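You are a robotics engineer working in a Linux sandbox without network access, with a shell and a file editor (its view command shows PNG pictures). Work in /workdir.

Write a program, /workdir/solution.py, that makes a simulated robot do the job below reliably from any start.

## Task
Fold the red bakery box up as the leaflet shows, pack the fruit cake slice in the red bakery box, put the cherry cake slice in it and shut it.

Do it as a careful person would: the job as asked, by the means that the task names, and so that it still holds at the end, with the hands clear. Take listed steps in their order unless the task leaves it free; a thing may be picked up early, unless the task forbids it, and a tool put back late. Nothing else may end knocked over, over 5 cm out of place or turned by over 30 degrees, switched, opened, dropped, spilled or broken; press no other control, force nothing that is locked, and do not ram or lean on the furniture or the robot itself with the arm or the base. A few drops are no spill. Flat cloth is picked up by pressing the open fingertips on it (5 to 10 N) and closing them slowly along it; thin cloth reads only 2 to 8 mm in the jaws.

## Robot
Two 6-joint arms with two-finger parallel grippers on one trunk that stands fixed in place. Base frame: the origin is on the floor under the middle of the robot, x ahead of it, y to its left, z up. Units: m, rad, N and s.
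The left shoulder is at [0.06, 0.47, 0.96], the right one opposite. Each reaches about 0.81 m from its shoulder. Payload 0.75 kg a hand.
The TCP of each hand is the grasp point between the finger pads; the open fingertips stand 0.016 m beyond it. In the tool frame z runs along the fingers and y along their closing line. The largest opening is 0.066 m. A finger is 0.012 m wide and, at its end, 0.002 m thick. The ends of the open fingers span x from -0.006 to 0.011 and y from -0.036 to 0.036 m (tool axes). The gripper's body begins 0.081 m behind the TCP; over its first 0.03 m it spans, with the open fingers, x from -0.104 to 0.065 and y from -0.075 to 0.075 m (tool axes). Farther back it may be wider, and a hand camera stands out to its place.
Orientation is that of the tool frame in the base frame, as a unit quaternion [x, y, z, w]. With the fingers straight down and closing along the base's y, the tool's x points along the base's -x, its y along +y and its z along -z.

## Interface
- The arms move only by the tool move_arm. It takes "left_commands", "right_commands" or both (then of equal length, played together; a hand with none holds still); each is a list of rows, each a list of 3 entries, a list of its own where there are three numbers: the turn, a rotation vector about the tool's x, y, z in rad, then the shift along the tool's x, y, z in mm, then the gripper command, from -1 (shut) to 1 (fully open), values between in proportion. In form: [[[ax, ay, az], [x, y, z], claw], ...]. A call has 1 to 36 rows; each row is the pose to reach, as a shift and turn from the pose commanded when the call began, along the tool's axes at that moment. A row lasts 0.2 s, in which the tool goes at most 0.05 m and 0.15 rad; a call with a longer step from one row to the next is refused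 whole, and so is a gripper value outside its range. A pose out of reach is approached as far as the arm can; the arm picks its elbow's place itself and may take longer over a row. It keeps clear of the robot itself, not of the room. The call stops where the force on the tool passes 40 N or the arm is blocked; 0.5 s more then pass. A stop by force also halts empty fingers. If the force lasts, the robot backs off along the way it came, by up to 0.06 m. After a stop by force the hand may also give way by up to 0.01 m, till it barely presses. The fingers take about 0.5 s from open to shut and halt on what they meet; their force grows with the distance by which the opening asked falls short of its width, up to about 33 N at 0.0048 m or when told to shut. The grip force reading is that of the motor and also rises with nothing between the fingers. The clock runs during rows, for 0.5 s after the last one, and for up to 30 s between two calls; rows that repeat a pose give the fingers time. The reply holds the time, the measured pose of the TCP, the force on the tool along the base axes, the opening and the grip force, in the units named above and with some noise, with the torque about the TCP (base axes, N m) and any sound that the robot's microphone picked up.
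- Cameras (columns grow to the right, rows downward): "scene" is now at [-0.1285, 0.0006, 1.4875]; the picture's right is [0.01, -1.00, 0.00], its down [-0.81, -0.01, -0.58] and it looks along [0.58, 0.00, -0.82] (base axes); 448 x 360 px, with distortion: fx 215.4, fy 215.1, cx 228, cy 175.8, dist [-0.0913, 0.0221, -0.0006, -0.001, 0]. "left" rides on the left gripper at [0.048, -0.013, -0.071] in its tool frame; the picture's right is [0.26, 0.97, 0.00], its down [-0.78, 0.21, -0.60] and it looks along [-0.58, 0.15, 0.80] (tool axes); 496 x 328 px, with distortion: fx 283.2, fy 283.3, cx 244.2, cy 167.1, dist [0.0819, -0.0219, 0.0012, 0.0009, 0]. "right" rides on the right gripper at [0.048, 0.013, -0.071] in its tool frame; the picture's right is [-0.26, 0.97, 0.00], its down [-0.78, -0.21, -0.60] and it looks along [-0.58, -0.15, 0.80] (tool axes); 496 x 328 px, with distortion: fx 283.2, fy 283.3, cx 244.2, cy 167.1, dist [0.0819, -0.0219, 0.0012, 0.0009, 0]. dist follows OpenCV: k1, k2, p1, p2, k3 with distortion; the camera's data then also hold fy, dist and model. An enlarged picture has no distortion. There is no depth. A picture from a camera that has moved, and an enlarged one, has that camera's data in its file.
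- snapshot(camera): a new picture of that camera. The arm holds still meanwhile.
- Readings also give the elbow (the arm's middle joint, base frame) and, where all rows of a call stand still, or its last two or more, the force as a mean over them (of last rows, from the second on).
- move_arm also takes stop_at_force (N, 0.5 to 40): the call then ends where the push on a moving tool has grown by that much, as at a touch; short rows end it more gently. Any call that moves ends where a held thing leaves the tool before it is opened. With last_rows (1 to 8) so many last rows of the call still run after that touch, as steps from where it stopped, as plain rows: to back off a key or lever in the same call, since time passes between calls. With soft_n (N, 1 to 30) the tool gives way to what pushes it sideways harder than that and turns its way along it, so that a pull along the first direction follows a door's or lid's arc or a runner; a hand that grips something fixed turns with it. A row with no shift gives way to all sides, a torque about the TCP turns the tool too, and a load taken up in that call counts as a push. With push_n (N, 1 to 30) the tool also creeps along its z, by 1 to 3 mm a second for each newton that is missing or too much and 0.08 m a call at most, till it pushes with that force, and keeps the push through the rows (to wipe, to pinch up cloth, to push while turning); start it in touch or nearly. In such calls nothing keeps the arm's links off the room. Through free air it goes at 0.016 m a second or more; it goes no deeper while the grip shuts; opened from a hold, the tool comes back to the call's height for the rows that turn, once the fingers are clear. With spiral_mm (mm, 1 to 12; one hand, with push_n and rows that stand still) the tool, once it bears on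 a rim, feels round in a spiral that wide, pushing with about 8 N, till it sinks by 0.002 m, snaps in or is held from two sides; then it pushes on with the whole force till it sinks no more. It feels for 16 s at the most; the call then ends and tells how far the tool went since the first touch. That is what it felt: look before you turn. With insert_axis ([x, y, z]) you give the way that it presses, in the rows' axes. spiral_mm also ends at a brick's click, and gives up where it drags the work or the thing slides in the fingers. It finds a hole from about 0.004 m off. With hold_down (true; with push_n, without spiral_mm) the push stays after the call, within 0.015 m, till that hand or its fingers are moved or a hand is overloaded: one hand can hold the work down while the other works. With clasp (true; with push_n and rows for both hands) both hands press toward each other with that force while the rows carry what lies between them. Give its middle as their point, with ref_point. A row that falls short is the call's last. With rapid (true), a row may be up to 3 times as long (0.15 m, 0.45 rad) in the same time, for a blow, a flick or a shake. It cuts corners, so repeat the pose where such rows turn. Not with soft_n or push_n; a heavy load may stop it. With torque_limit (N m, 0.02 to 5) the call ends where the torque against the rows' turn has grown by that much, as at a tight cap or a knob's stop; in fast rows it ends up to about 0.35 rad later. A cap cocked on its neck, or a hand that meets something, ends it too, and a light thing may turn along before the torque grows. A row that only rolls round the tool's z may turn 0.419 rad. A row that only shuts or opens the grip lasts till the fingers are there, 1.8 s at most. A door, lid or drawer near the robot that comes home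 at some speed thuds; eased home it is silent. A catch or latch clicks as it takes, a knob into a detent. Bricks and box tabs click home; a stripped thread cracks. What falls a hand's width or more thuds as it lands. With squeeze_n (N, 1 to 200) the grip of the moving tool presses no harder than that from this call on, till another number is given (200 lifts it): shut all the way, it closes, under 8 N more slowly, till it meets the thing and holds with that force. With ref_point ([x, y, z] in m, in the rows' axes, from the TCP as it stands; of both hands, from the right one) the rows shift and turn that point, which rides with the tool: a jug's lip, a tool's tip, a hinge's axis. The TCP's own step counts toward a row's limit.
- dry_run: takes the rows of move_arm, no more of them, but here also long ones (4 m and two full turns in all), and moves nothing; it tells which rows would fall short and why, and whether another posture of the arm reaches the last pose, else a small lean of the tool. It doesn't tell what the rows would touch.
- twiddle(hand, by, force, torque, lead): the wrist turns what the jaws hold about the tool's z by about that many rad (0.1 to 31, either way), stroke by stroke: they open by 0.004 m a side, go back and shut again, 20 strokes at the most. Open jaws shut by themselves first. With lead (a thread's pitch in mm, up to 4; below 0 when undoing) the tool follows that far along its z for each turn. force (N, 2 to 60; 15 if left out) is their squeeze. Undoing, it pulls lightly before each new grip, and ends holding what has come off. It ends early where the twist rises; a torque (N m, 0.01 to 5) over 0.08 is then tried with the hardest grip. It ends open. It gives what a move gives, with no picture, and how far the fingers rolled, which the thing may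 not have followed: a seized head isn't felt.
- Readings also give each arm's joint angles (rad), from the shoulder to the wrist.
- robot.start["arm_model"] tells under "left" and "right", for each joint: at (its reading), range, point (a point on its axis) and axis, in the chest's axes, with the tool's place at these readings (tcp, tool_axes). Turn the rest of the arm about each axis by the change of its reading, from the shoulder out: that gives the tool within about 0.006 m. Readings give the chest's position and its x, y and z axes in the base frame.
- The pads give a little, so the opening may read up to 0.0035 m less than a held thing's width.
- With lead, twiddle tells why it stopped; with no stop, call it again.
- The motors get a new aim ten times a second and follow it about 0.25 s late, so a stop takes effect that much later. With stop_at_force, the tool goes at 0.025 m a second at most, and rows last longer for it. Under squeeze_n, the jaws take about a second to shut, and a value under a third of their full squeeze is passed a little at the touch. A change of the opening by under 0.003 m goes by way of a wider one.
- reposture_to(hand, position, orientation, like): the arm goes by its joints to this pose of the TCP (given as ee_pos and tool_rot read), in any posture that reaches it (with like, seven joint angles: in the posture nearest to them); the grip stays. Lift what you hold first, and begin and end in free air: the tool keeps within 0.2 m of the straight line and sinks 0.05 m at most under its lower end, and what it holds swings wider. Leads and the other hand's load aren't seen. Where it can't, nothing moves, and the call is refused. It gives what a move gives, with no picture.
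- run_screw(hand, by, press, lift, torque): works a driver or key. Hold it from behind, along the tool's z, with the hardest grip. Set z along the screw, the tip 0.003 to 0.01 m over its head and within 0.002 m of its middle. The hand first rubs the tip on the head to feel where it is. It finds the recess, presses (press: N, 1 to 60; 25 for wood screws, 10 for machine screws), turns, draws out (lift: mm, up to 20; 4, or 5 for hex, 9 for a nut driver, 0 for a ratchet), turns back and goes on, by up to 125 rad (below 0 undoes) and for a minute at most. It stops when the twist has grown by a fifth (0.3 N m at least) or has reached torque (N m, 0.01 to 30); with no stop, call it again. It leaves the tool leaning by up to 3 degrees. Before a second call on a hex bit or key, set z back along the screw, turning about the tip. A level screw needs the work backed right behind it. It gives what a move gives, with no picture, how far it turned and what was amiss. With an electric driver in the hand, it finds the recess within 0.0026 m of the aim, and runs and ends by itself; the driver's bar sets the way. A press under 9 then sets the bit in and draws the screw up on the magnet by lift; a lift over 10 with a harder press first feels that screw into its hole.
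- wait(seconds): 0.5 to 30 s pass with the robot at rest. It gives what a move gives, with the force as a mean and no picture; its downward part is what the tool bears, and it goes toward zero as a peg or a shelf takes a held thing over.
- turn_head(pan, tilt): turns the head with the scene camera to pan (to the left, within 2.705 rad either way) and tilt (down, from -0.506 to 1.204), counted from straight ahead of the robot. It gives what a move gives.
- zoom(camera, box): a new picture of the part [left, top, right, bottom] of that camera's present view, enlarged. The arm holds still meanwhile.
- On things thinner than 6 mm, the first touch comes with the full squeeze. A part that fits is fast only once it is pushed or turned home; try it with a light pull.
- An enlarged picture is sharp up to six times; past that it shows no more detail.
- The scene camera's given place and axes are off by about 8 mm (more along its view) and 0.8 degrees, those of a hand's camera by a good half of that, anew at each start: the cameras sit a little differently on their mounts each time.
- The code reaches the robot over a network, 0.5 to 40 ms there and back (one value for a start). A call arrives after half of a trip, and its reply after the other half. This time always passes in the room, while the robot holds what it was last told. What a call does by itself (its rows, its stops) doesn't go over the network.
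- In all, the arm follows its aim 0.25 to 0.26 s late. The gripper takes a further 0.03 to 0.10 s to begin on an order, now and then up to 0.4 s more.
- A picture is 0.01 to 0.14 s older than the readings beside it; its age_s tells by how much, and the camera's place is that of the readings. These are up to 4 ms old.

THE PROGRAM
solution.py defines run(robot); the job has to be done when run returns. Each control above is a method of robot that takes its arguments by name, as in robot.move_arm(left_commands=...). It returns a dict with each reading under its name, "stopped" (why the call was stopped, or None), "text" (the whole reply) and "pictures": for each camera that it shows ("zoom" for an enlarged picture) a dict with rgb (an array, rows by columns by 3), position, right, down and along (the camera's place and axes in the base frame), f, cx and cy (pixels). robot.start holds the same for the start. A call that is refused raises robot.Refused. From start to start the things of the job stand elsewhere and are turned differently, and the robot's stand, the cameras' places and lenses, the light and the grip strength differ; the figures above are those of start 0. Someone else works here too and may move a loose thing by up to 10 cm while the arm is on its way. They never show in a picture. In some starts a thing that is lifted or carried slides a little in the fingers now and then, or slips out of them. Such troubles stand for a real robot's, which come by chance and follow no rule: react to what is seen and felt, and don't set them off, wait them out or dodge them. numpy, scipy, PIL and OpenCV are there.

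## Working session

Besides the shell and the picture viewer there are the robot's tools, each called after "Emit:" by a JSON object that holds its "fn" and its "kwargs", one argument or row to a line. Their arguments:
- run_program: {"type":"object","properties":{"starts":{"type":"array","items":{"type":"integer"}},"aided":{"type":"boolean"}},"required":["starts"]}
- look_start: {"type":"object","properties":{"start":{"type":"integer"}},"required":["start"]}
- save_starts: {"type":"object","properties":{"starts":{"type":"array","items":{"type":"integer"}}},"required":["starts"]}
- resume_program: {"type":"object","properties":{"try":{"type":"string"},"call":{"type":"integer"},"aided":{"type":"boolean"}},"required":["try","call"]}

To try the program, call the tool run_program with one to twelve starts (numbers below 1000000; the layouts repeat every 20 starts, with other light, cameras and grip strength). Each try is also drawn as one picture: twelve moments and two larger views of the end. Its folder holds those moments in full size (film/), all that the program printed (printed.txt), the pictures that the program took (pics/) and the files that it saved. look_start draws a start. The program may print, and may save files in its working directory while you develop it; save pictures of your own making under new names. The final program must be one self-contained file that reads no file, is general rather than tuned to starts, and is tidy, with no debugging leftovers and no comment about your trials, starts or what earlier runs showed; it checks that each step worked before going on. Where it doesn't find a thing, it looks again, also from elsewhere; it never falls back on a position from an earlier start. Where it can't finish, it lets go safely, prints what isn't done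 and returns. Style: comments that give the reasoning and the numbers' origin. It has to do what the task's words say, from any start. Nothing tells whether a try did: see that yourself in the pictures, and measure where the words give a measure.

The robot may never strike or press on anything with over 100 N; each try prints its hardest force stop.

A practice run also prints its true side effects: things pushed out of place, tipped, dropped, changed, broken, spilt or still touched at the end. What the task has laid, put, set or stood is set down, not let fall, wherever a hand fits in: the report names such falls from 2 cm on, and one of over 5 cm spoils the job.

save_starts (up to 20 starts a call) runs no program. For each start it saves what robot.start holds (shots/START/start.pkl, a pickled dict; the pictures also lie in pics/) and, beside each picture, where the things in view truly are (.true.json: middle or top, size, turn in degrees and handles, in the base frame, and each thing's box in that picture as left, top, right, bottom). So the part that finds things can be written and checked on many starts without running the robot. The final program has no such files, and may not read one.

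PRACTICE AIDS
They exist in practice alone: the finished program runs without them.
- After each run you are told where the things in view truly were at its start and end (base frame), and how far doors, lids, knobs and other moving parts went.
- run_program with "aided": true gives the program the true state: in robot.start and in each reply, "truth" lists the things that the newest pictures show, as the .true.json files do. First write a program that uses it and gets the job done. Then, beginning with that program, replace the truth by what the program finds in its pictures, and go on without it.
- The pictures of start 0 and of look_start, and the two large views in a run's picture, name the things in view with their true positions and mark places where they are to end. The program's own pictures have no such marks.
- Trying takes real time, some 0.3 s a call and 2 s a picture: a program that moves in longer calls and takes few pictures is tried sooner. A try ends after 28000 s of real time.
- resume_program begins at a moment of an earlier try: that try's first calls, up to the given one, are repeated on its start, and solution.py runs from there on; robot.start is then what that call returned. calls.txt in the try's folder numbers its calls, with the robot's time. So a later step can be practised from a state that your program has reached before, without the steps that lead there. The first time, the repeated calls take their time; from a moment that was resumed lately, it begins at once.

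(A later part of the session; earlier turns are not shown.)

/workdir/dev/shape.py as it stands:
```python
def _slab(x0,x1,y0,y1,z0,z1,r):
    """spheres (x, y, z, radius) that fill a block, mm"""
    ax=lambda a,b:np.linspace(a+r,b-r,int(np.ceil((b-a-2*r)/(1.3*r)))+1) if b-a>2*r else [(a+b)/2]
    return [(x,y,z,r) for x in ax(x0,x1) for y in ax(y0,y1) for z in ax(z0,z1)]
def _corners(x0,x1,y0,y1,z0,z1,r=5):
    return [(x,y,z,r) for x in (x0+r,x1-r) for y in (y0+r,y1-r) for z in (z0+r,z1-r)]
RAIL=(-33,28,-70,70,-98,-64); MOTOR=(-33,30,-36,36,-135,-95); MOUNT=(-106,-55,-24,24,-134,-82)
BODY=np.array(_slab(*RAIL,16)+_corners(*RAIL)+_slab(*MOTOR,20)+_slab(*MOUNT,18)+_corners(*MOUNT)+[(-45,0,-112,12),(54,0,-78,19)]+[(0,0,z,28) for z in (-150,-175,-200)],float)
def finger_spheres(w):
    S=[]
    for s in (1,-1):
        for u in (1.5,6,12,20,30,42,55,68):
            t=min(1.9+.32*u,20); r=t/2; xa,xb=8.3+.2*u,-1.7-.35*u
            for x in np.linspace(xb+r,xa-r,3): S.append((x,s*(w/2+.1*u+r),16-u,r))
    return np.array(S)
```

```bash
cd /workdir; ls; ls dev; wc -l dev/*.py; cat dev/build.sh; cat dev/last.sh
```

```text
dev
pics
runs
shots
solution.py
start0
base.py
build.sh
core.py
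debug.py
e1.py
e2.py
last.sh
model.py
mont.py
off.py
plan.py
res.py
resume.py
setup.py
shape.py
steps.py
sysid.py
    49 dev/base.py
   207 dev/core.py
    31 dev/debug.py
    10 dev/e1.py
    10 dev/e2.py
   152 dev/model.py
    10 dev/mont.py
     3 dev/off.py
   133 dev/plan.py
     4 dev/res.py
     1 dev/resume.py
    26 dev/setup.py
    15 dev/shape.py
   135 dev/steps.py
    18 dev/sysid.py
   804 total
cd /workdir; cat dev/base.py dev/model.py dev/shape.py dev/core.py dev/plan.py dev/steps.py dev/debug.py "$@" > solution.py
d=$(ls -dt /workdir/runs/* | head -1); echo $d; cut -c1-210 $d/log.txt; tail -4 $d/printed.txt | cut -c1-200
```

```bash
cd /workdir; cat dev/base.py; cat dev/shape.py | cut -c1-220
```

```text
import time, pickle, json
import numpy as np, cv2
from scipy.spatial.transform import Rotation as Rot, Slerp
np.set_printoptions(precision=4, suppress=True, linewidth=200)
def unit(v):
    v=np.asarray(v,float); return v/np.linalg.norm(v)
def frame(z,y):
    z=unit(z); y=unit(np.asarray(y,float)-z*np.dot(z,y)); return np.column_stack([np.cross(y,z),y,z])
def rv(R): return Rot.from_matrix(R).as_rotvec()
def rm(v): return Rot.from_rotvec(np.asarray(v,float)).as_matrix()
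def meas(r,h): return np.array(r[h+'_ee_pos']), Rot.from_quat(r[h+'_tool_rot']).as_matrix()
SH={'left':np.array([0.06,0.47,0.96]),'right':np.array([0.06,-0.47,0.96])}
MIR={'left':np.array([-1,1,1,-1,1,-1.]),'right':np.ones(6)}
UP=np.hypot(0.06,0.3); UPA=np.arctan2(0.06,0.3); FORE=0.3; HAND=0.1997
R0=np.array([[0,0,1.],[0,1,0],[-1,0,0]])
QLO=np.array([-3.054,-1.815,0.035,-3.054,-1.832,-3.054]); QHI=np.array([3.054,1.221,3.106,3.054,2.199,3.054])
def Rx(a): c,s=np.cos(a),np.sin(a); return np.array([[1,0,0],[0,c,-s],[0,s,c]])
def Ry(a): c,s=np.cos(a),np.sin(a); return np.array([[c,0,s],[0,1,0],[-s,0,c]])
def Rz(a): c,s=np.cos(a),np.sin(a); return np.array([[c,-s,0],[s,c,0],[0,0,1]])
def chain(h,q):
    A=Rz(q[0]); e=SH[h]+A@Ry(q[1])@np.array([0.06,0,0.3])
    B=A@Ry(q[1]+q[2]-np.pi/2); w=e+B[:,0]*FORE
    C=B@Rx(q[3]); D=C@Ry(q[4]); R=D@Rx(q[5])@R0; p=w+R[:,2]*HAND
    return p,R,np.array([[0,0,1],A[:,1],A[:,1],B[:,0],C[:,1],D[:,0]]),np.array([SH[h],SH[h],e,w,w,w])
def fk(h,q): return chain(h,q)[:2]
def jac(h,q):
    p,R,ax,pt=chain(h,q); return np.vstack([np.cross(ax,p-pt).T,ax.T])
def ik(h,p,R,near=None):
    w=p-R[:,2]*HAND-SH[h]; q0=np.arctan2(w[1],w[0]); r=np.hypot(w[0],w[1]); d=np.hypot(r,w[2])
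    if d>UP+FORE-1e-4: return None
    a=np.arccos((UP**2+d*d-FORE**2)/(2*UP*d)); b=np.arccos((UP**2+FORE**2-d*d)/(2*UP*FORE))
    q1=np.arctan2(r,w[2])-a-UPA; q2=np.pi-b+UPA
    M=(Rz(q0)@Ry(q1+q2-np.pi/2)).T@R@R0.T
    q4=np.arccos(np.clip(M[0,0],-1,1)); q3=np.arctan2(M[1,0],-M[2,0]); q5=np.arctan2(M[0,1],M[0,2])
    wrap=lambda x:(x+np.pi)%(2*np.pi)-np.pi
    c=[np.array([q0,q1,q2,q3,q4,q5]),np.array([q0,q1,q2,wrap(q3+np.pi),-q4,wrap(q5+np.pi)])]
    return c[0] if near is None else min(c,key=lambda x:np.abs(x-near).sum())
def qread(r,h): return np.delete(np.array(r[h+'_joint angles']),2)*MIR[h]
def q7(h,q): return np.insert(q*MIR[h],2,0).tolist()
def project(c,P):
    d=np.asarray(P,float)-c['position']; z=d@np.asarray(c['along']); x=d@np.asarray(c['right'])/z; y=d@np.asarray(c['down'])/z
    if 'dist' in c:
        k1,k2,p1,p2,_=c['dist']; r=np.minimum(x*x+y*y,2.5); k=1+k1*r+k2*r*r
        x,y=x*k+2*p1*x*y+p2*(r+2*x*x),y*k+p1*(r+2*y*y)+2*p2*x*y
    return np.stack([c['cx']+c['f']*x,c['cy']+c.get('fy',c['f'])*y],-1)
def grav(h,q):
    p,R,ax,pt=chain(h,q); e,w=pt[2],pt[3]
    ms=[(0.8,(SH[h]+e)/2,2),(0.6,(e+w)/2,3),(1.1,w+R[:,2]*.06-R[:,0]*.02,6)]
    return np.array([sum(-m*9.81*np.cross(ax[j],c-pt[j])[2] for m,c,n in ms if j<n) for j in range(6)])
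def _slab(x0,x1,y0,y1,z0,z1,r):
    """spheres (x, y, z, radius) that fill a block, mm"""
    ax=lambda a,b:np.linspace(a+r,b-r,int(np.ceil((b-a-2*r)/(1.3*r)))+1) if b-a>2*r else [(a+b)/2]
    return [(x,y,z,r) for x in ax(x0,x1) for y in ax(y0,y1) for z in ax(z0,z1)]
def _corners(x0,x1,y0,y1,z0,z1,r=5):
    return [(x,y,z,r) for x in (x0+r,x1-r) for y in (y0+r,y1-r) for z in (z0+r,z1-r)]
RAIL=(-33,28,-70,70,-98,-64); MOTOR=(-33,30,-36,36,-135,-95); MOUNT=(-106,-55,-24,24,-134,-82)
BODY=np.array(_slab(*RAIL,16)+_corners(*RAIL)+_slab(*MOTOR,20)+_slab(*MOUNT,18)+_corners(*MOUNT)+[(-45,0,-112,12),(54,0,-78,19)]+[(0,0,z,28) for z in (-150,-175,-200)],float)
def finger_spheres(w):
    S=[]
    for s in (1,-1):
        for u in (1.5,6,12,20,30,42,55,68):
            t=min(1.9+.32*u,20); r=t/2; xa,xb=8.3+.2*u,-1.7-.35*u
            for x in np.linspace(xb+r,xa-r,3): S.append((x,s*(w/2+.1*u+r),16-u,r))
    return np.array(S)
```

```bash
cd /workdir; cat dev/core.py | cut -c1-220
```

```text
HANDS=('left','right')
I_BOX=slice(0,3); I_ANG=slice(3,17); I_SCENE=slice(17,23); I_ARM={'left':slice(23,45),'right':slice(45,67)}
ARM_SD=np.r_[.015,.02,.025,.045,.045,.045, 9,9,7, .008,.008,.008, .002,.004,.02,.02, 1.5,1.5,1.5,.009,.009,.009]
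class World:
    def __init__(s,x,y,yaw):
        s.x=np.zeros(67); s.x[:3]=x,y,yaw
        s.P=np.diag(np.r_[10,10,.05,np.full(14,.3),[7,7,7,.011,.011,.011],ARM_SD,ARM_SD]**2); s.mount={}
    def box(s,x=None):
        x=s.x if x is None else x
        return Rz(x[2]),np.array([x[0]/1000,x[1]/1000,TABLE])
    def ang(s,x=None): return dict(zip(HINGES,(s.x if x is None else x)[I_ANG]))
    def expect(s,name,a=None,sd=5.):
        i=3+HINGES.index(name); s.P[i,:]=0; s.P[:,i]=0; s.P[i,i]=sd**2
        if a is not None: s.x[i]=a
    def shake(s,mm,rad=None):
        s.P[I_BOX,I_BOX]+=np.diag([mm,mm,mm/120 if rad is None else rad])**2
    def travelled(s,h,dq):
        i=np.arange(I_ARM[h].stop-6,I_ARM[h].stop); rho=np.exp(-dq/1.5)
        s.x[i]*=rho; s.P[i,:]*=rho; s.P[:,i]*=rho; s.P[i,i]+=(1-rho**2)*ARM_SD[-6:]**2
    def true(s,h,q,x=None):
        a=(s.x if x is None else x)[I_ARM[h]]; g=grav(h,q); g[1:3]-=[5,3]
        p,R=fk(h,q+a[:6]+np.r_[0,a[12:16]*g[1:5],0])
        return p+(a[6:9]+a[16:19])/1000,rm(a[9:12]+a[19:22])@R
    def joints(s,h,p,R,near):
        q=ik(h,p,R,near)
        if q is None: q=near
        for k in range(8):
            tp,tR=s.true(h,q); e=np.r_[p-tp,rv(R@tR.T)*.2]
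            if np.abs(e).max()<1e-4: return q
            J=jac(h,q)*np.array([1,1,1,.2,.2,.2])[:,None]; q=q+np.clip(np.linalg.solve(J.T@J+1e-6*np.eye(6),J.T@e),-.3,.3)
        return q if np.abs(e).max()<2e-3 else None
    def felt(s,h,q,point,z,sd=.7):
        """a point of the tool (mm) is known to be z mm above the table"""
        def height(x): p,R=s.true(h,q,x); return (p[2]-TABLE)*1000+R[2]@point
        e=np.sqrt(np.diag(s.P))*.01; z0=height(s.x); H=np.zeros(len(s.x))
        for j in np.arange(len(s.x))[I_ARM[h]]: H[j]=(height(s.x+np.eye(len(H))[j]*e[j])-z0)/e[j]
        v=H@s.P@H+sd**2; log('felt',h,round(z0-z,1),'sd',round(np.sqrt(v),1))
        if abs(z0-z)>3*np.sqrt(v)+2: return False
        K=s.P@H/v; s.x=s.x+K*(z-z0); s.P=s.P-np.outer(K,K)*v
        return True
    def camera(s,name,c,q,x=None):
        x=s.x if x is None else x
        if name=='scene':
            d=x[I_SCENE]; c={**c,**{k:np.array(c[k]) for k in ('position','right','down','along')}}
            c=moved(c,np.r_[d[:3]/1000,d[3:]],c['position'])
        else:
            p,R=s.true(name,q,x); c={**c,**cam_out(s.mount[name],R,p)}
        return cam_in(c,*s.box(x))
    def fit(s,name,c,q=None,reaches=(12,8,5,3,3),commit=True):
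        red=redness(c['rgb']); bad=finger_mask(c['rgb']); c0=s.camera(name,c,q); R0_=cam_R(c0)
        def par(x):
            k=s.camera(name,c,q,x); return np.r_[k['position']-c0['position'],rv(cam_R(k)@R0_.T)*100,x[I_ANG]]
        sd=np.sqrt(np.diag(s.P)); H=np.zeros((20,67)); H[6:,I_ANG]=np.eye(14); p0=par(s.x)
        for j in np.r_[np.arange(67)[I_BOX],np.arange(67)[I_SCENE if name=='scene' else I_ARM[name]]]:
            x=s.x.copy(); x[j]+=sd[j]*.01; H[:,j]=(par(x)-p0)/(sd[j]*.01)
        S=H@s.P@H.T+1e-6*np.eye(20); L=np.linalg.cholesky(S); K=s.P@H.T@np.linalg.inv(L).T; z=np.zeros(20)
        for reach in reaches:
            x=s.x+K@z; cc=s.camera(name,c,q,x); a=s.ang(x); i,uv,n,side=find_edges(cc,a,red,bad,reach)
            if len(i)<8: return None
            def res(d):
                k=moved(cc,np.r_[d[:3],d[3:6]/100],cc['position']); b={m:a[m]+d[6+j] for j,m in enumerate(HINGES)}
                return ((project(k,edge_points(b,k['position'],EDGES[i],side)[0])-uv)*n).sum(1)
            r=res(np.zeros(20)); J=np.column_stack([(res(e*.02)-r)/.02 for e in np.eye(20)])@L; d=np.zeros(20)
            for k in range(8):
                e=r+J@d; sc=max(.8,reach/2*.8**k); w=1/(1+(e/sc)**2)**2/(2*sc)**2
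                A=J.T@(J*w[:,None])+np.eye(20); d=-np.linalg.solve(A,J.T@(w*r)+z)
            z=z+d
        good=np.abs(r+J@d)<1.5; x=s.x+K@z
        info=dict(n=len(i),inl=int(good.sum()),z=float(np.linalg.norm(z)),seen={m:int((good&(EDGES[i,0]==j)).sum()) for j,m in enumerate(NAMES)},x=x,P=s.P-K@(np.eye(20)-np.linalg.inv(A))@K.T)
        if commit: s.x,s.P=info['x'],info['P']
        return info

def friction(h,q):
    g=grav(h,q)
    return np.array([0,2+3*g[1],4,14*g[3],6*g[4],0])/1000,np.array([2.5,8+1.65*abs(g[1]),8,2.5,3.5,2.5])/1000
STIFF=np.array([125,450,400,30,100,30.])
class Stuck(Exception): pass
class Rig:
    def __init__(s,robot,world):
        s.robot=robot; s.w=world; s.plan=Planner(world); s.r=robot.start; s.cmd={}; s.q={}; s.dir={h:np.zeros(6) for h in HANDS}; s.claw={h:1. for h in HANDS}; s.sounds=[]; s.aimq={}; s.goal={}; s.last={}; s.holder=None;
        for h in HANDS: s.q[h]=s.read(h); s.cmd[h]=fk(h,s.q[h]-friction(h,s.q[h])[0])
    def read(s,h):
        q=qread(s.r,h); p,R=meas(s.r,h); fp,fR=fk(h,q); J=jac(h,q); W=np.diag([1/.0002]*3+[1/.002]*3)**2
        return q+np.linalg.solve(J.T@W@J+np.eye(6)/.001**2,J.T@W@np.r_[p-fp,rv(R@fR.T)])
    def took(s,r):
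        s.r=r; s.calls+=1
        for h in HANDS:
            q=s.read(h); s.w.travelled(h,np.linalg.norm(q-s.q[h])); s.q[h]=q
        for l in r['text'].split('\n'):
            if any(k in l for k in ('sound','click','thud','heard')): s.sounds.append(l); log('SOUND',l)
            if 'out of reach' in l or 'would meet' in l or l.startswith('stopped'): log('!!',l)
    def pose(s,h):
        """true fingertip pose in the box frame (mm)"""
        p,R=s.w.true(h,s.q[h]); Rb,tb=s.w.box()
        return Rb.T@(p+R@TIP/1000-tb)*1000,Rb.T@R
    def solve(s,h,p,R,near=None):
        Rb,tb=s.w.box(); R=Rb@R; q=s.w.joints(h,tb+(Rb@p-R@TIP)/1000,R,s.q[h] if near is None else near)
        if q is None or (q<QLO+.02).any() or (q>QHI-.02).any() or q[2]<.3: raise Stuck(f'{h} hand cannot reach {p} {q}')
        return q
    def jump(s,h,q):
        p,R=fk(h,q-friction(h,q)[0]); q0=s.q[h]
        r=s.robot.reposture_to(hand=h,position=p.tolist(),orientation=Rot.from_matrix(R).as_quat().tolist(),like=q7(h,q))
        s.cmd[h]=(p,R); s.dir[h]=np.zeros(6); s.took(r); s.aimq[h]=q; s.goal.pop(h,None); s.load[h]=np.zeros(3)
    def play(s,paths,**opt):
        """paths: hand -> list of (joints, claw)"""
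        n=max(map(len,paths.values())); C={}; s.last={}
        for h,path in paths.items():
            path=path+[path[-1]]*(n-len(path)); C[h]=[]; last=s.aimq.get(h,s.q[h])
            for q,claw,F in path:
                q=q+jac(h,q)[:3].T@(s.w.box()[0]@F)/STIFF; s.load[h]=F
                s.dir[h]=np.clip(s.dir[h]+(q-last)/.002,-1,1); last=q; sag,fr=friction(h,q)
                C[h].append((*fk(h,q-sag+fr*s.dir[h]),claw))
            s.aimq[h]=last
        seq={h:[] for h in C}; prev={h:(*s.cmd[h],s.claw[h]) for h in C}
        for i in range(n):
            k=int(max(max(np.linalg.norm(C[h][i][0]-prev[h][0])/.048,np.linalg.norm(rv(C[h][i][1]@prev[h][1].T))/.145) for h in C))+1
            for h in C:
                (p0,Ra,_),(p1,Rb,g)=prev[h],C[h][i]; prev[h]=C[h][i]
                seq[h]+=[(p0+(p1-p0)*(j+1)/k,rm(rv(Rb@Ra.T)*(j+1)/k)@Ra,g) for j in range(k)]
        for i in range(0,len(seq[h]),36):
            kw={}
            for h in seq:
                p0,Ra=s.cmd[h]; part=seq[h][i:i+36]
                kw[h+'_commands']=[[rv(Ra.T@R).tolist(),(Ra.T@(p-p0)*1000).tolist(),float(g)] for p,R,g in part]
                s.cmd[h]=part[-1][:2]; s.claw[h]=part[-1][2]
            s.took(s.robot.move_arm(**kw,**opt))
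            if s.r['stopped']:
                for h in seq: s.cmd[h]=meas(s.r,h); s.goal.pop(h,None); s.aimq.pop(h,None); s.load[h]=np.zeros(3)
                return False
            if 'out of reach' in s.r['text']:
                for h in seq: s.jump(h,s.q[h])
                return False
        return True
    def path(s,h,points,step=12.,turn=.1):
        """points: (p,R,claw) in the box frame; straight lines between them"""
        p0,Ra=s.goal.get(h) or s.pose(h); q=s.q[h]; g0=s.claw[h]; F0=s.load[h]; out=[]
        for p,R,g,F in points:
            p=np.asarray(p,float); R=Ra if R is None else R; g=g0 if g is None else g; w=rv(R@Ra.T); F=np.zeros(3) if F is None else np.array(F,float)
            k=int(max(np.linalg.norm(p-p0)/step,np.linalg.norm(w)/turn,np.linalg.norm(F-F0)/6))+1
            for t in (np.arange(k)+1)/k:
                q=s.solve(h,p0+(p-p0)*t,rm(w*t)@Ra,q); out.append((q,g0+(g-g0)*t,F0+(F-F0)*t))
            p0,Ra,g0,F0=p,R,g,F
        s.goal[h]=(p0,Ra)
        return out
    def go(s,h,*points,step=12.,turn=.1,**opt):
        return s.play({h:s.path(h,[(tuple(p)+(None,)*3)[:4] for p in points],step,turn)},**opt)
    def follow(s,ways,step=20.,turn=.13,**opt):
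        """ways: hand -> waypoints; the hands pass their waypoints together"""
        paths={h:[] for h in ways}
        for pts in zip(*ways.values()):
            pts={h:(w.p,w.R,w.claw,w.F) for h,w in zip(ways,pts)}; k=max(s.steps(h,pt,step,turn) for h,pt in pts.items())
            for h,pt in pts.items(): paths[h]+=s.leg(h,pt,k,paths[h][-1][0] if paths[h] else s.q[h])
        return s.play(paths,**opt)
    def start(s,h): return (*(s.goal.get(h) or s.pose(h)),s.claw[h],s.load[h])[:4] if h not in s.last else s.last[h]
    def steps(s,h,pt,step,turn):
        p0,Ra,g0,F0=s.start(h); p,R,g,F=pt; F=np.zeros(3) if F is None else F
        return int(max(np.linalg.norm(p-p0)/step,np.linalg.norm(rv(R@Ra.T))/turn,np.linalg.norm(F-F0)/8))+1
    def leg(s,h,pt,k,q):
        p0,Ra,g0,F0=s.start(h); p,R,g,F=pt; F=np.zeros(3) if F is None else np.array(F,float); w=rv(R@Ra.T); out=[]
        for t in (np.arange(k)+1)/k:
            q=s.solve(h,p0+(p-p0)*t,rm(w*t)@Ra,q); out.append((q,g0+(g-g0)*t,F0+(F-F0)*t))
        s.last[h]=(p,R,g,F); s.goal[h]=(p,R)
        return out
    def travel(s,goals):
        """goals: hand -> (joints, claw), through free air"""
        P=s.plan; now={h:(s.aimq.get(h,s.q[h]),s.claw[h]) for h in HANDS}; other=dict(zip(HANDS,HANDS[::-1])); hs=list(goals)
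        orders=[[(h,goals[h]) for h in o] for o in (hs,hs[::-1])]
        orders+=[[(o[1][0],(HOME[o[1][0]],o[1][1][1]))]+o for o in orders if len(o)==2]
        for order in orders:
            at=dict(now); legs=[]
            for h,(q,claw) in order:
                qs=P.route(h,at[h][0],q,(at[h][1],claw),P.spheres(other[h],*at[other[h]]))
                if qs is None: break
                legs.append({h:[(x,claw,np.zeros(3)) for x in qs[1:]]}); at[h]=(q,claw)
            else: break
        else: raise Stuck('no free way for the arms')
        if len(legs)==2:
            both={**legs[0],**legs[1]}; n=max(map(len,both.values()))
            if all(between(*[P.spheres(h,*v[min(i,len(v)-1)][:2]) for h,v in both.items()])>20 for i in range(n)): legs=[both]
        for leg in legs:
            for h in leg: s.goal.pop(h,None)
            if not s.play(leg): raise Stuck('an arm was stopped on its way')
    def ready(s,*opts):
        s.travel({o.h:(s.solve(o.h,o.ways[0].p,o.ways[0].R,o.qs[0]),o.ways[0].claw) for o in opts})
    def touched(s,h,z):
        R=s.pose(h)[1]; return s.w.felt(h,s.q[h],TIP+SHUT[np.argmin(SHUT@R[2])],z)
    def grip(s,h,claw,**opt):
        s.took(s.robot.move_arm(**{h+'_commands':[[[0,0,0],[0,0,0],claw]]},**opt)); s.claw[h]=claw
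    def calibrate(s,h,c,r):
        p,R=meas(r,h); m,x,ok=fit_mount(cam_in(c,R,p),r[h+'_grip_width']*1000)
        s.w.mount[h]={k:m[k] for k in ('position','right','down','along')}; return ok
    def look(s,name,tag='',**kw):
        if name=='scene':
            c=s.scene
            u,v=project(s.w.camera('scene',c,None),kw.pop('at',[0,50,20])); k=kw.pop('half',60)
            u=np.clip(u,k,447-k); v=np.clip(v,k*.8,359-k*.8)
            r=s.robot.zoom(camera='scene',box=[int(u-k),int(v-k*.8),int(u+k),int(v+k*.8)]); c=r['pictures']['zoom']
        else: r=s.robot.snapshot(camera=name); c=r['pictures'][name]
        if kw.pop('mount',0): log('mount',s.calibrate(name,c,s.r))
        q=s.q.get(name); DBG['views'].append((tag,name,c,q,s.w.x.copy(),s.w.P.copy(),r.get('truth')))
        info=s.w.fit(name,c,q,**kw); debug_view(s,name,c,q,info,tag,r)
        return info
TIP=np.array([TIPX,0,TIPZ])
def aim(az,tilt,roll=0.):
    """tool pointing down, leaning by tilt towards azimuth az; roll 0: fingers close across the lean, camera underneath"""
    a=np.radians(az); t=np.radians(tilt); d=np.array([np.cos(a),np.sin(a),0])
    return frame(d*np.sin(t)+[0,0,-np.cos(t)],[-d[1],d[0],0])@Rz(np.radians(roll))
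```

```bash
cd /workdir; cat dev/plan.py | cut -c1-240
```

```text
from collections import namedtuple
from scipy.spatial.distance import cdist
Way=namedtuple('Way','p R claw F ang touch',defaults=(None,None,None,()))
UPV=np.array([0,0,1.])
def _halfplanes(poly):
    p=np.array(poly,float); e=np.roll(p,-1,0)-p; n=np.c_[e[:,1],-e[:,0]]/np.linalg.norm(e,axis=1)[:,None]
    n*=np.sign(((p-p.mean(0))*n).sum(1))[:,None]
    return n.T,(p*n).sum(1)
RIMS={n:_halfplanes(PANELS[n][3]) for n in NAMES}
_FR={}
def frames(ang):
    key=tuple(round(ang.get(n,0),1) for n in HINGES)
    if key not in _FR: _FR[key]=panel_frames(ang)
    return _FR[key]
def width(claw): return 33+33*claw
def claw_for(w): return w/33-1
_FS={}
def hand_spheres(claw):
    k=round(width(claw))
    if k not in _FS:
        S=np.vstack([finger_spheres(k),BODY]); S[:,:3]-=TIP; _FS[k]=S
    return _FS[k]
NF=len(finger_spheres(0))
def finger_points(w):
    u=np.arange(0,64,2.)
    return np.vstack([np.c_[x,s*(w/2+y),-u] for s in (1,-1) for x in (5+.2*u,-5-.35*u) for y in (.1*u,1.85+.42*u)])
SHUT=finger_points(0)
def on_panel(ang,name,x,y,z=0.):
    R,t=frames(ang)[name]; return R@[x,y,z]+t
def touching(ang,name,x,y,R,pts=SHUT):
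    """tip place at which the fingers just touch the outer face of a panel"""
    Q,t=frames(ang)[name]; q=pts@(Q.T@R).T+[x,y,0]; n,d=RIMS[name]; q=q[(q[:,:2]@n-d).max(1)<0]
    return Q@[x,y,-CARD/2-(q[:,2].max() if len(q) else 0)]+t
def orientations(tilts=(0,12,24,36,46),azs=range(0,360,30),rolls=range(0,360,30)):
    return [aim(a,t,r-a) for t in tilts for a in (azs if t else [0]) for r in rolls]
def tilt_of(R): return np.degrees(np.arccos(np.clip(-R[2,2],-1,1)))
HOME={'left':np.array([-.25,-.2,1.65,0,1.55,0]),'right':np.array([.25,-.2,1.65,0,1.55,0])}
Option=namedtuple('Option','cost h ways qs S gap')
def between(S,T): return (cdist(S[:,:3],T[:,:3])-S[:,3:]-T[:,3]).min()
class Planner:
    def __init__(s,world): s.w=world; s.blocks=[]
    def spheres(s,h,q,claw,p=None,R=None):
        Rb,tb=s.w.box()
        if p is None:
            p,R=s.w.true(h,q); p=Rb.T@(p+R@TIP/1000-tb)*1000; R=Rb.T@R
        H=hand_spheres(claw); e=Rb.T@(SH[h]+Rz(q[0])@Ry(q[1])@[.06,0,.3]-tb)*1000; w=p-R[:,2]*216
        return np.vstack([np.c_[H[:,:3]@R.T+p,H[:,3]],np.c_[w+np.outer(np.linspace(.1,1,8),e-w),np.full(8,30.)]])
    def gap(s,S,ang,touch=(),why=False):
        """least clearance (mm); fingers may touch what is named in touch"""
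        Rb,tb=s.w.box(); B=S[:,:3]@Rb.T+tb*1000; r=S[:,3]; G={}
        G['trunk']=(np.hypot(np.maximum(B[:,0]-180,0),np.maximum(B[:,2]-833,0))-r).min()-12
        G['table']=(S[NF:,2]-r[NF:]).min()
        if 'table' not in touch: G['table']=min(G['table'],(S[:NF,2]-r[:NF]).min()+6)
        for name,c,Q,half in s.blocks:
            k=NF if name in touch else 0
            G[name]=(np.linalg.norm(np.maximum(np.abs((B[k:]-c)@Q)-half,0),axis=1)-r[k:]).min()
        for n,(R,t) in frames(ang).items():
            if R[2,2]>.9999 and t[2]<2: continue
            q=(S[:,:3]-t)@R; N,d=RIMS[n]; g=np.hypot(np.maximum((q[:,:2]@N-d).max(1),0),q[:,2])-CARD/2-r
            G[n]=g[NF:].min() if n in touch else min(g[NF:].min(),g[:NF].min()+3)
        return min((v,k) for k,v in G.items()) if why else min(G.values())
    def reach(s,h,ways):
        """joints for each waypoint, or None; the arm's error is taken as constant along them"""
        Rb,tb=s.w.box(); qs=[]; fix=None; last=None
        for w in ways:
            if last is not None and w.R is last.R and np.abs(w.p-last.p).max()<.5: qs.append(qs[-1]); continue
            R=Rb@w.R; p=tb+(Rb@w.p-R@TIP)/1000; last=w
            if fix is None:
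                q=ik(h,p,R)
                if q is None or q[4]<.15 or q[4]>2.25: return None
                tp,tR=s.w.true(h,q); fix=p-tp,R@tR.T
            q=ik(h,p+fix[0],fix[1]@R)
            if q is None or q[2]<.5 or q[4]<.25 or abs(q[3])>2.3 or (q<QLO+.12).any() or (q>QHI-.12).any() or qs and np.abs(q-qs[-1]).max()>2.2: return None
            qs.append(q)
        return qs
    def sight(s,h,w):
        """how many edge points of the blank the hand's camera has in view"""
        if h not in s.w.mount: return 50
        m=s.w.mount[h]; P=(s.rim-w.p)@w.R+TIP-m['position']; z=P@m['along']; x,y=P@m['right']/z,P@m['down']/z
        return float((np.minimum(1,150/np.abs(z))*((z>30)&(np.abs(x)<.8)&(y>-.55)&(y<.25))).sum())
    def options(s,hands,plans,keep=25,eyes=1.,least=3.):
        """plans: (cost, ways); returns those that an arm can follow without a collision, the best first"""
        out=[]; plans=list(plans); s.rim=edge_points(s.w.ang(),UPV*500)[0]
        for h in hands:
            cand=[]; n=0
            for cost,ways in plans:
                qs=s.reach(h,ways)
                if qs:
                    Q=np.array(qs); strain=4*max(0,.85-Q[:,2].min())+3*max(0,.6-Q[:,4].min())+.3*np.abs(Q[:,3]).max()+.12*np.abs(Q[:,5]).max()
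                    cand.append((cost+strain+eyes*2*np.exp(-s.sight(h,ways[1])/40),ways,qs))
            for cost,ways,qs in sorted(cand,key=lambda c:c[0]):
                S=[]; gap=99
                for w,q in zip(ways,qs):
                    S.append(s.spheres(h,q,w.claw,w.p,w.R)); gap=min(gap,s.gap(S[-1],w.ang,w.touch))
                    if gap<least: break
                else:
                    out.append(Option(cost+.25*max(0,14-gap),h,ways,qs,S,gap)); n+=1
                    if n==keep: break
        return sorted(out,key=lambda o:o.cost)
    def pair(s,A,B,together=False,least=8.):
        """the best two options of different hands that keep clear of each other"""
        cand=sorted(((a.cost+b.cost,i,j) for i,a in enumerate(A[:150]) for j,b in enumerate(B[:300]) if a.h!=b.h)); best=None
        for k,(cost,i,j) in enumerate(cand[:6000]):
            if best and cost>best[0]: break
            a,b=A[i],B[j]; gap=99
            for Sa,Sb in (zip(a.S[::-1],b.S[::-1]) if together else ((S,b.S[-1]) for S in a.S[::-1])):
                gap=min(gap,between(Sa,Sb))
                if gap<least: break
            else:
                cost+=.12*max(0,25-gap)
                if not best or cost<best[0]: best=(cost,a,b,gap)
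        if not best: raise Stuck(f'no room for both hands ({len(A)}, {len(B)} options)')
        log('pair cost %.1f gap %.0f'%(best[0],best[3]),[(o.h,float(round(o.cost,1)),round(o.gap),describe(o.ways[1].R)) for o in best[1:3]],len(A),len(B))
        s.cost=best[0]
        return best[1:3]
    def line(s,h,qs):
        out=[qs[0]]
        for a,b in zip(qs,qs[1:]):
            (p,R),(p1,R1)=fk(h,a),fk(h,b); k=int(max(np.linalg.norm(p1-p)/.04,np.linalg.norm(rv(R1@R.T))/.135,np.abs(b-a).max()/.15))+1
            out+=[a+(b-a)*(i+1)/k for i in range(k)]
        return out
    def route(s,h,a,b,claws,other):
        ang=s.w.ang(); up=lambda q,d:q-np.array([0,d,0,0,0,0])
        def gap(q,claw):
            S=s.spheres(h,q,claw); return min(s.gap(S,ang),between(S,other)-5)
        ends=gap(a,claws[0]),gap(b,claws[1])
        if between(s.spheres(h,b,claws[1]),other)<6: return None
        for via in ([],[up(b,.15)],[up(a,.15),up(b,.15)],[up(a,.3),up(b,.3)],[up(a,.5),up(b,.5)],[up(a,.2),HOME[h],up(b,.2)],[up(a,.5),HOME[h],up(b,.5)]):
            qs=s.line(h,[a]+via+[b]); n=len(qs)
            if all(min(gap(q,c) for c in set(claws))>min(20,ends[0]-2+4*i,ends[1]-2+4*(n-1-i)) for i,q in list(enumerate(qs))[1:-1]): return qs
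def describe(R):
    az=np.degrees(np.arctan2(R[1,2],R[0,2])); t=tilt_of(R); M=aim(az,t).T@R
    return int(round(az)),int(round(t)),int(round(np.degrees(np.arctan2(M[1,0],M[0,0]))))
```

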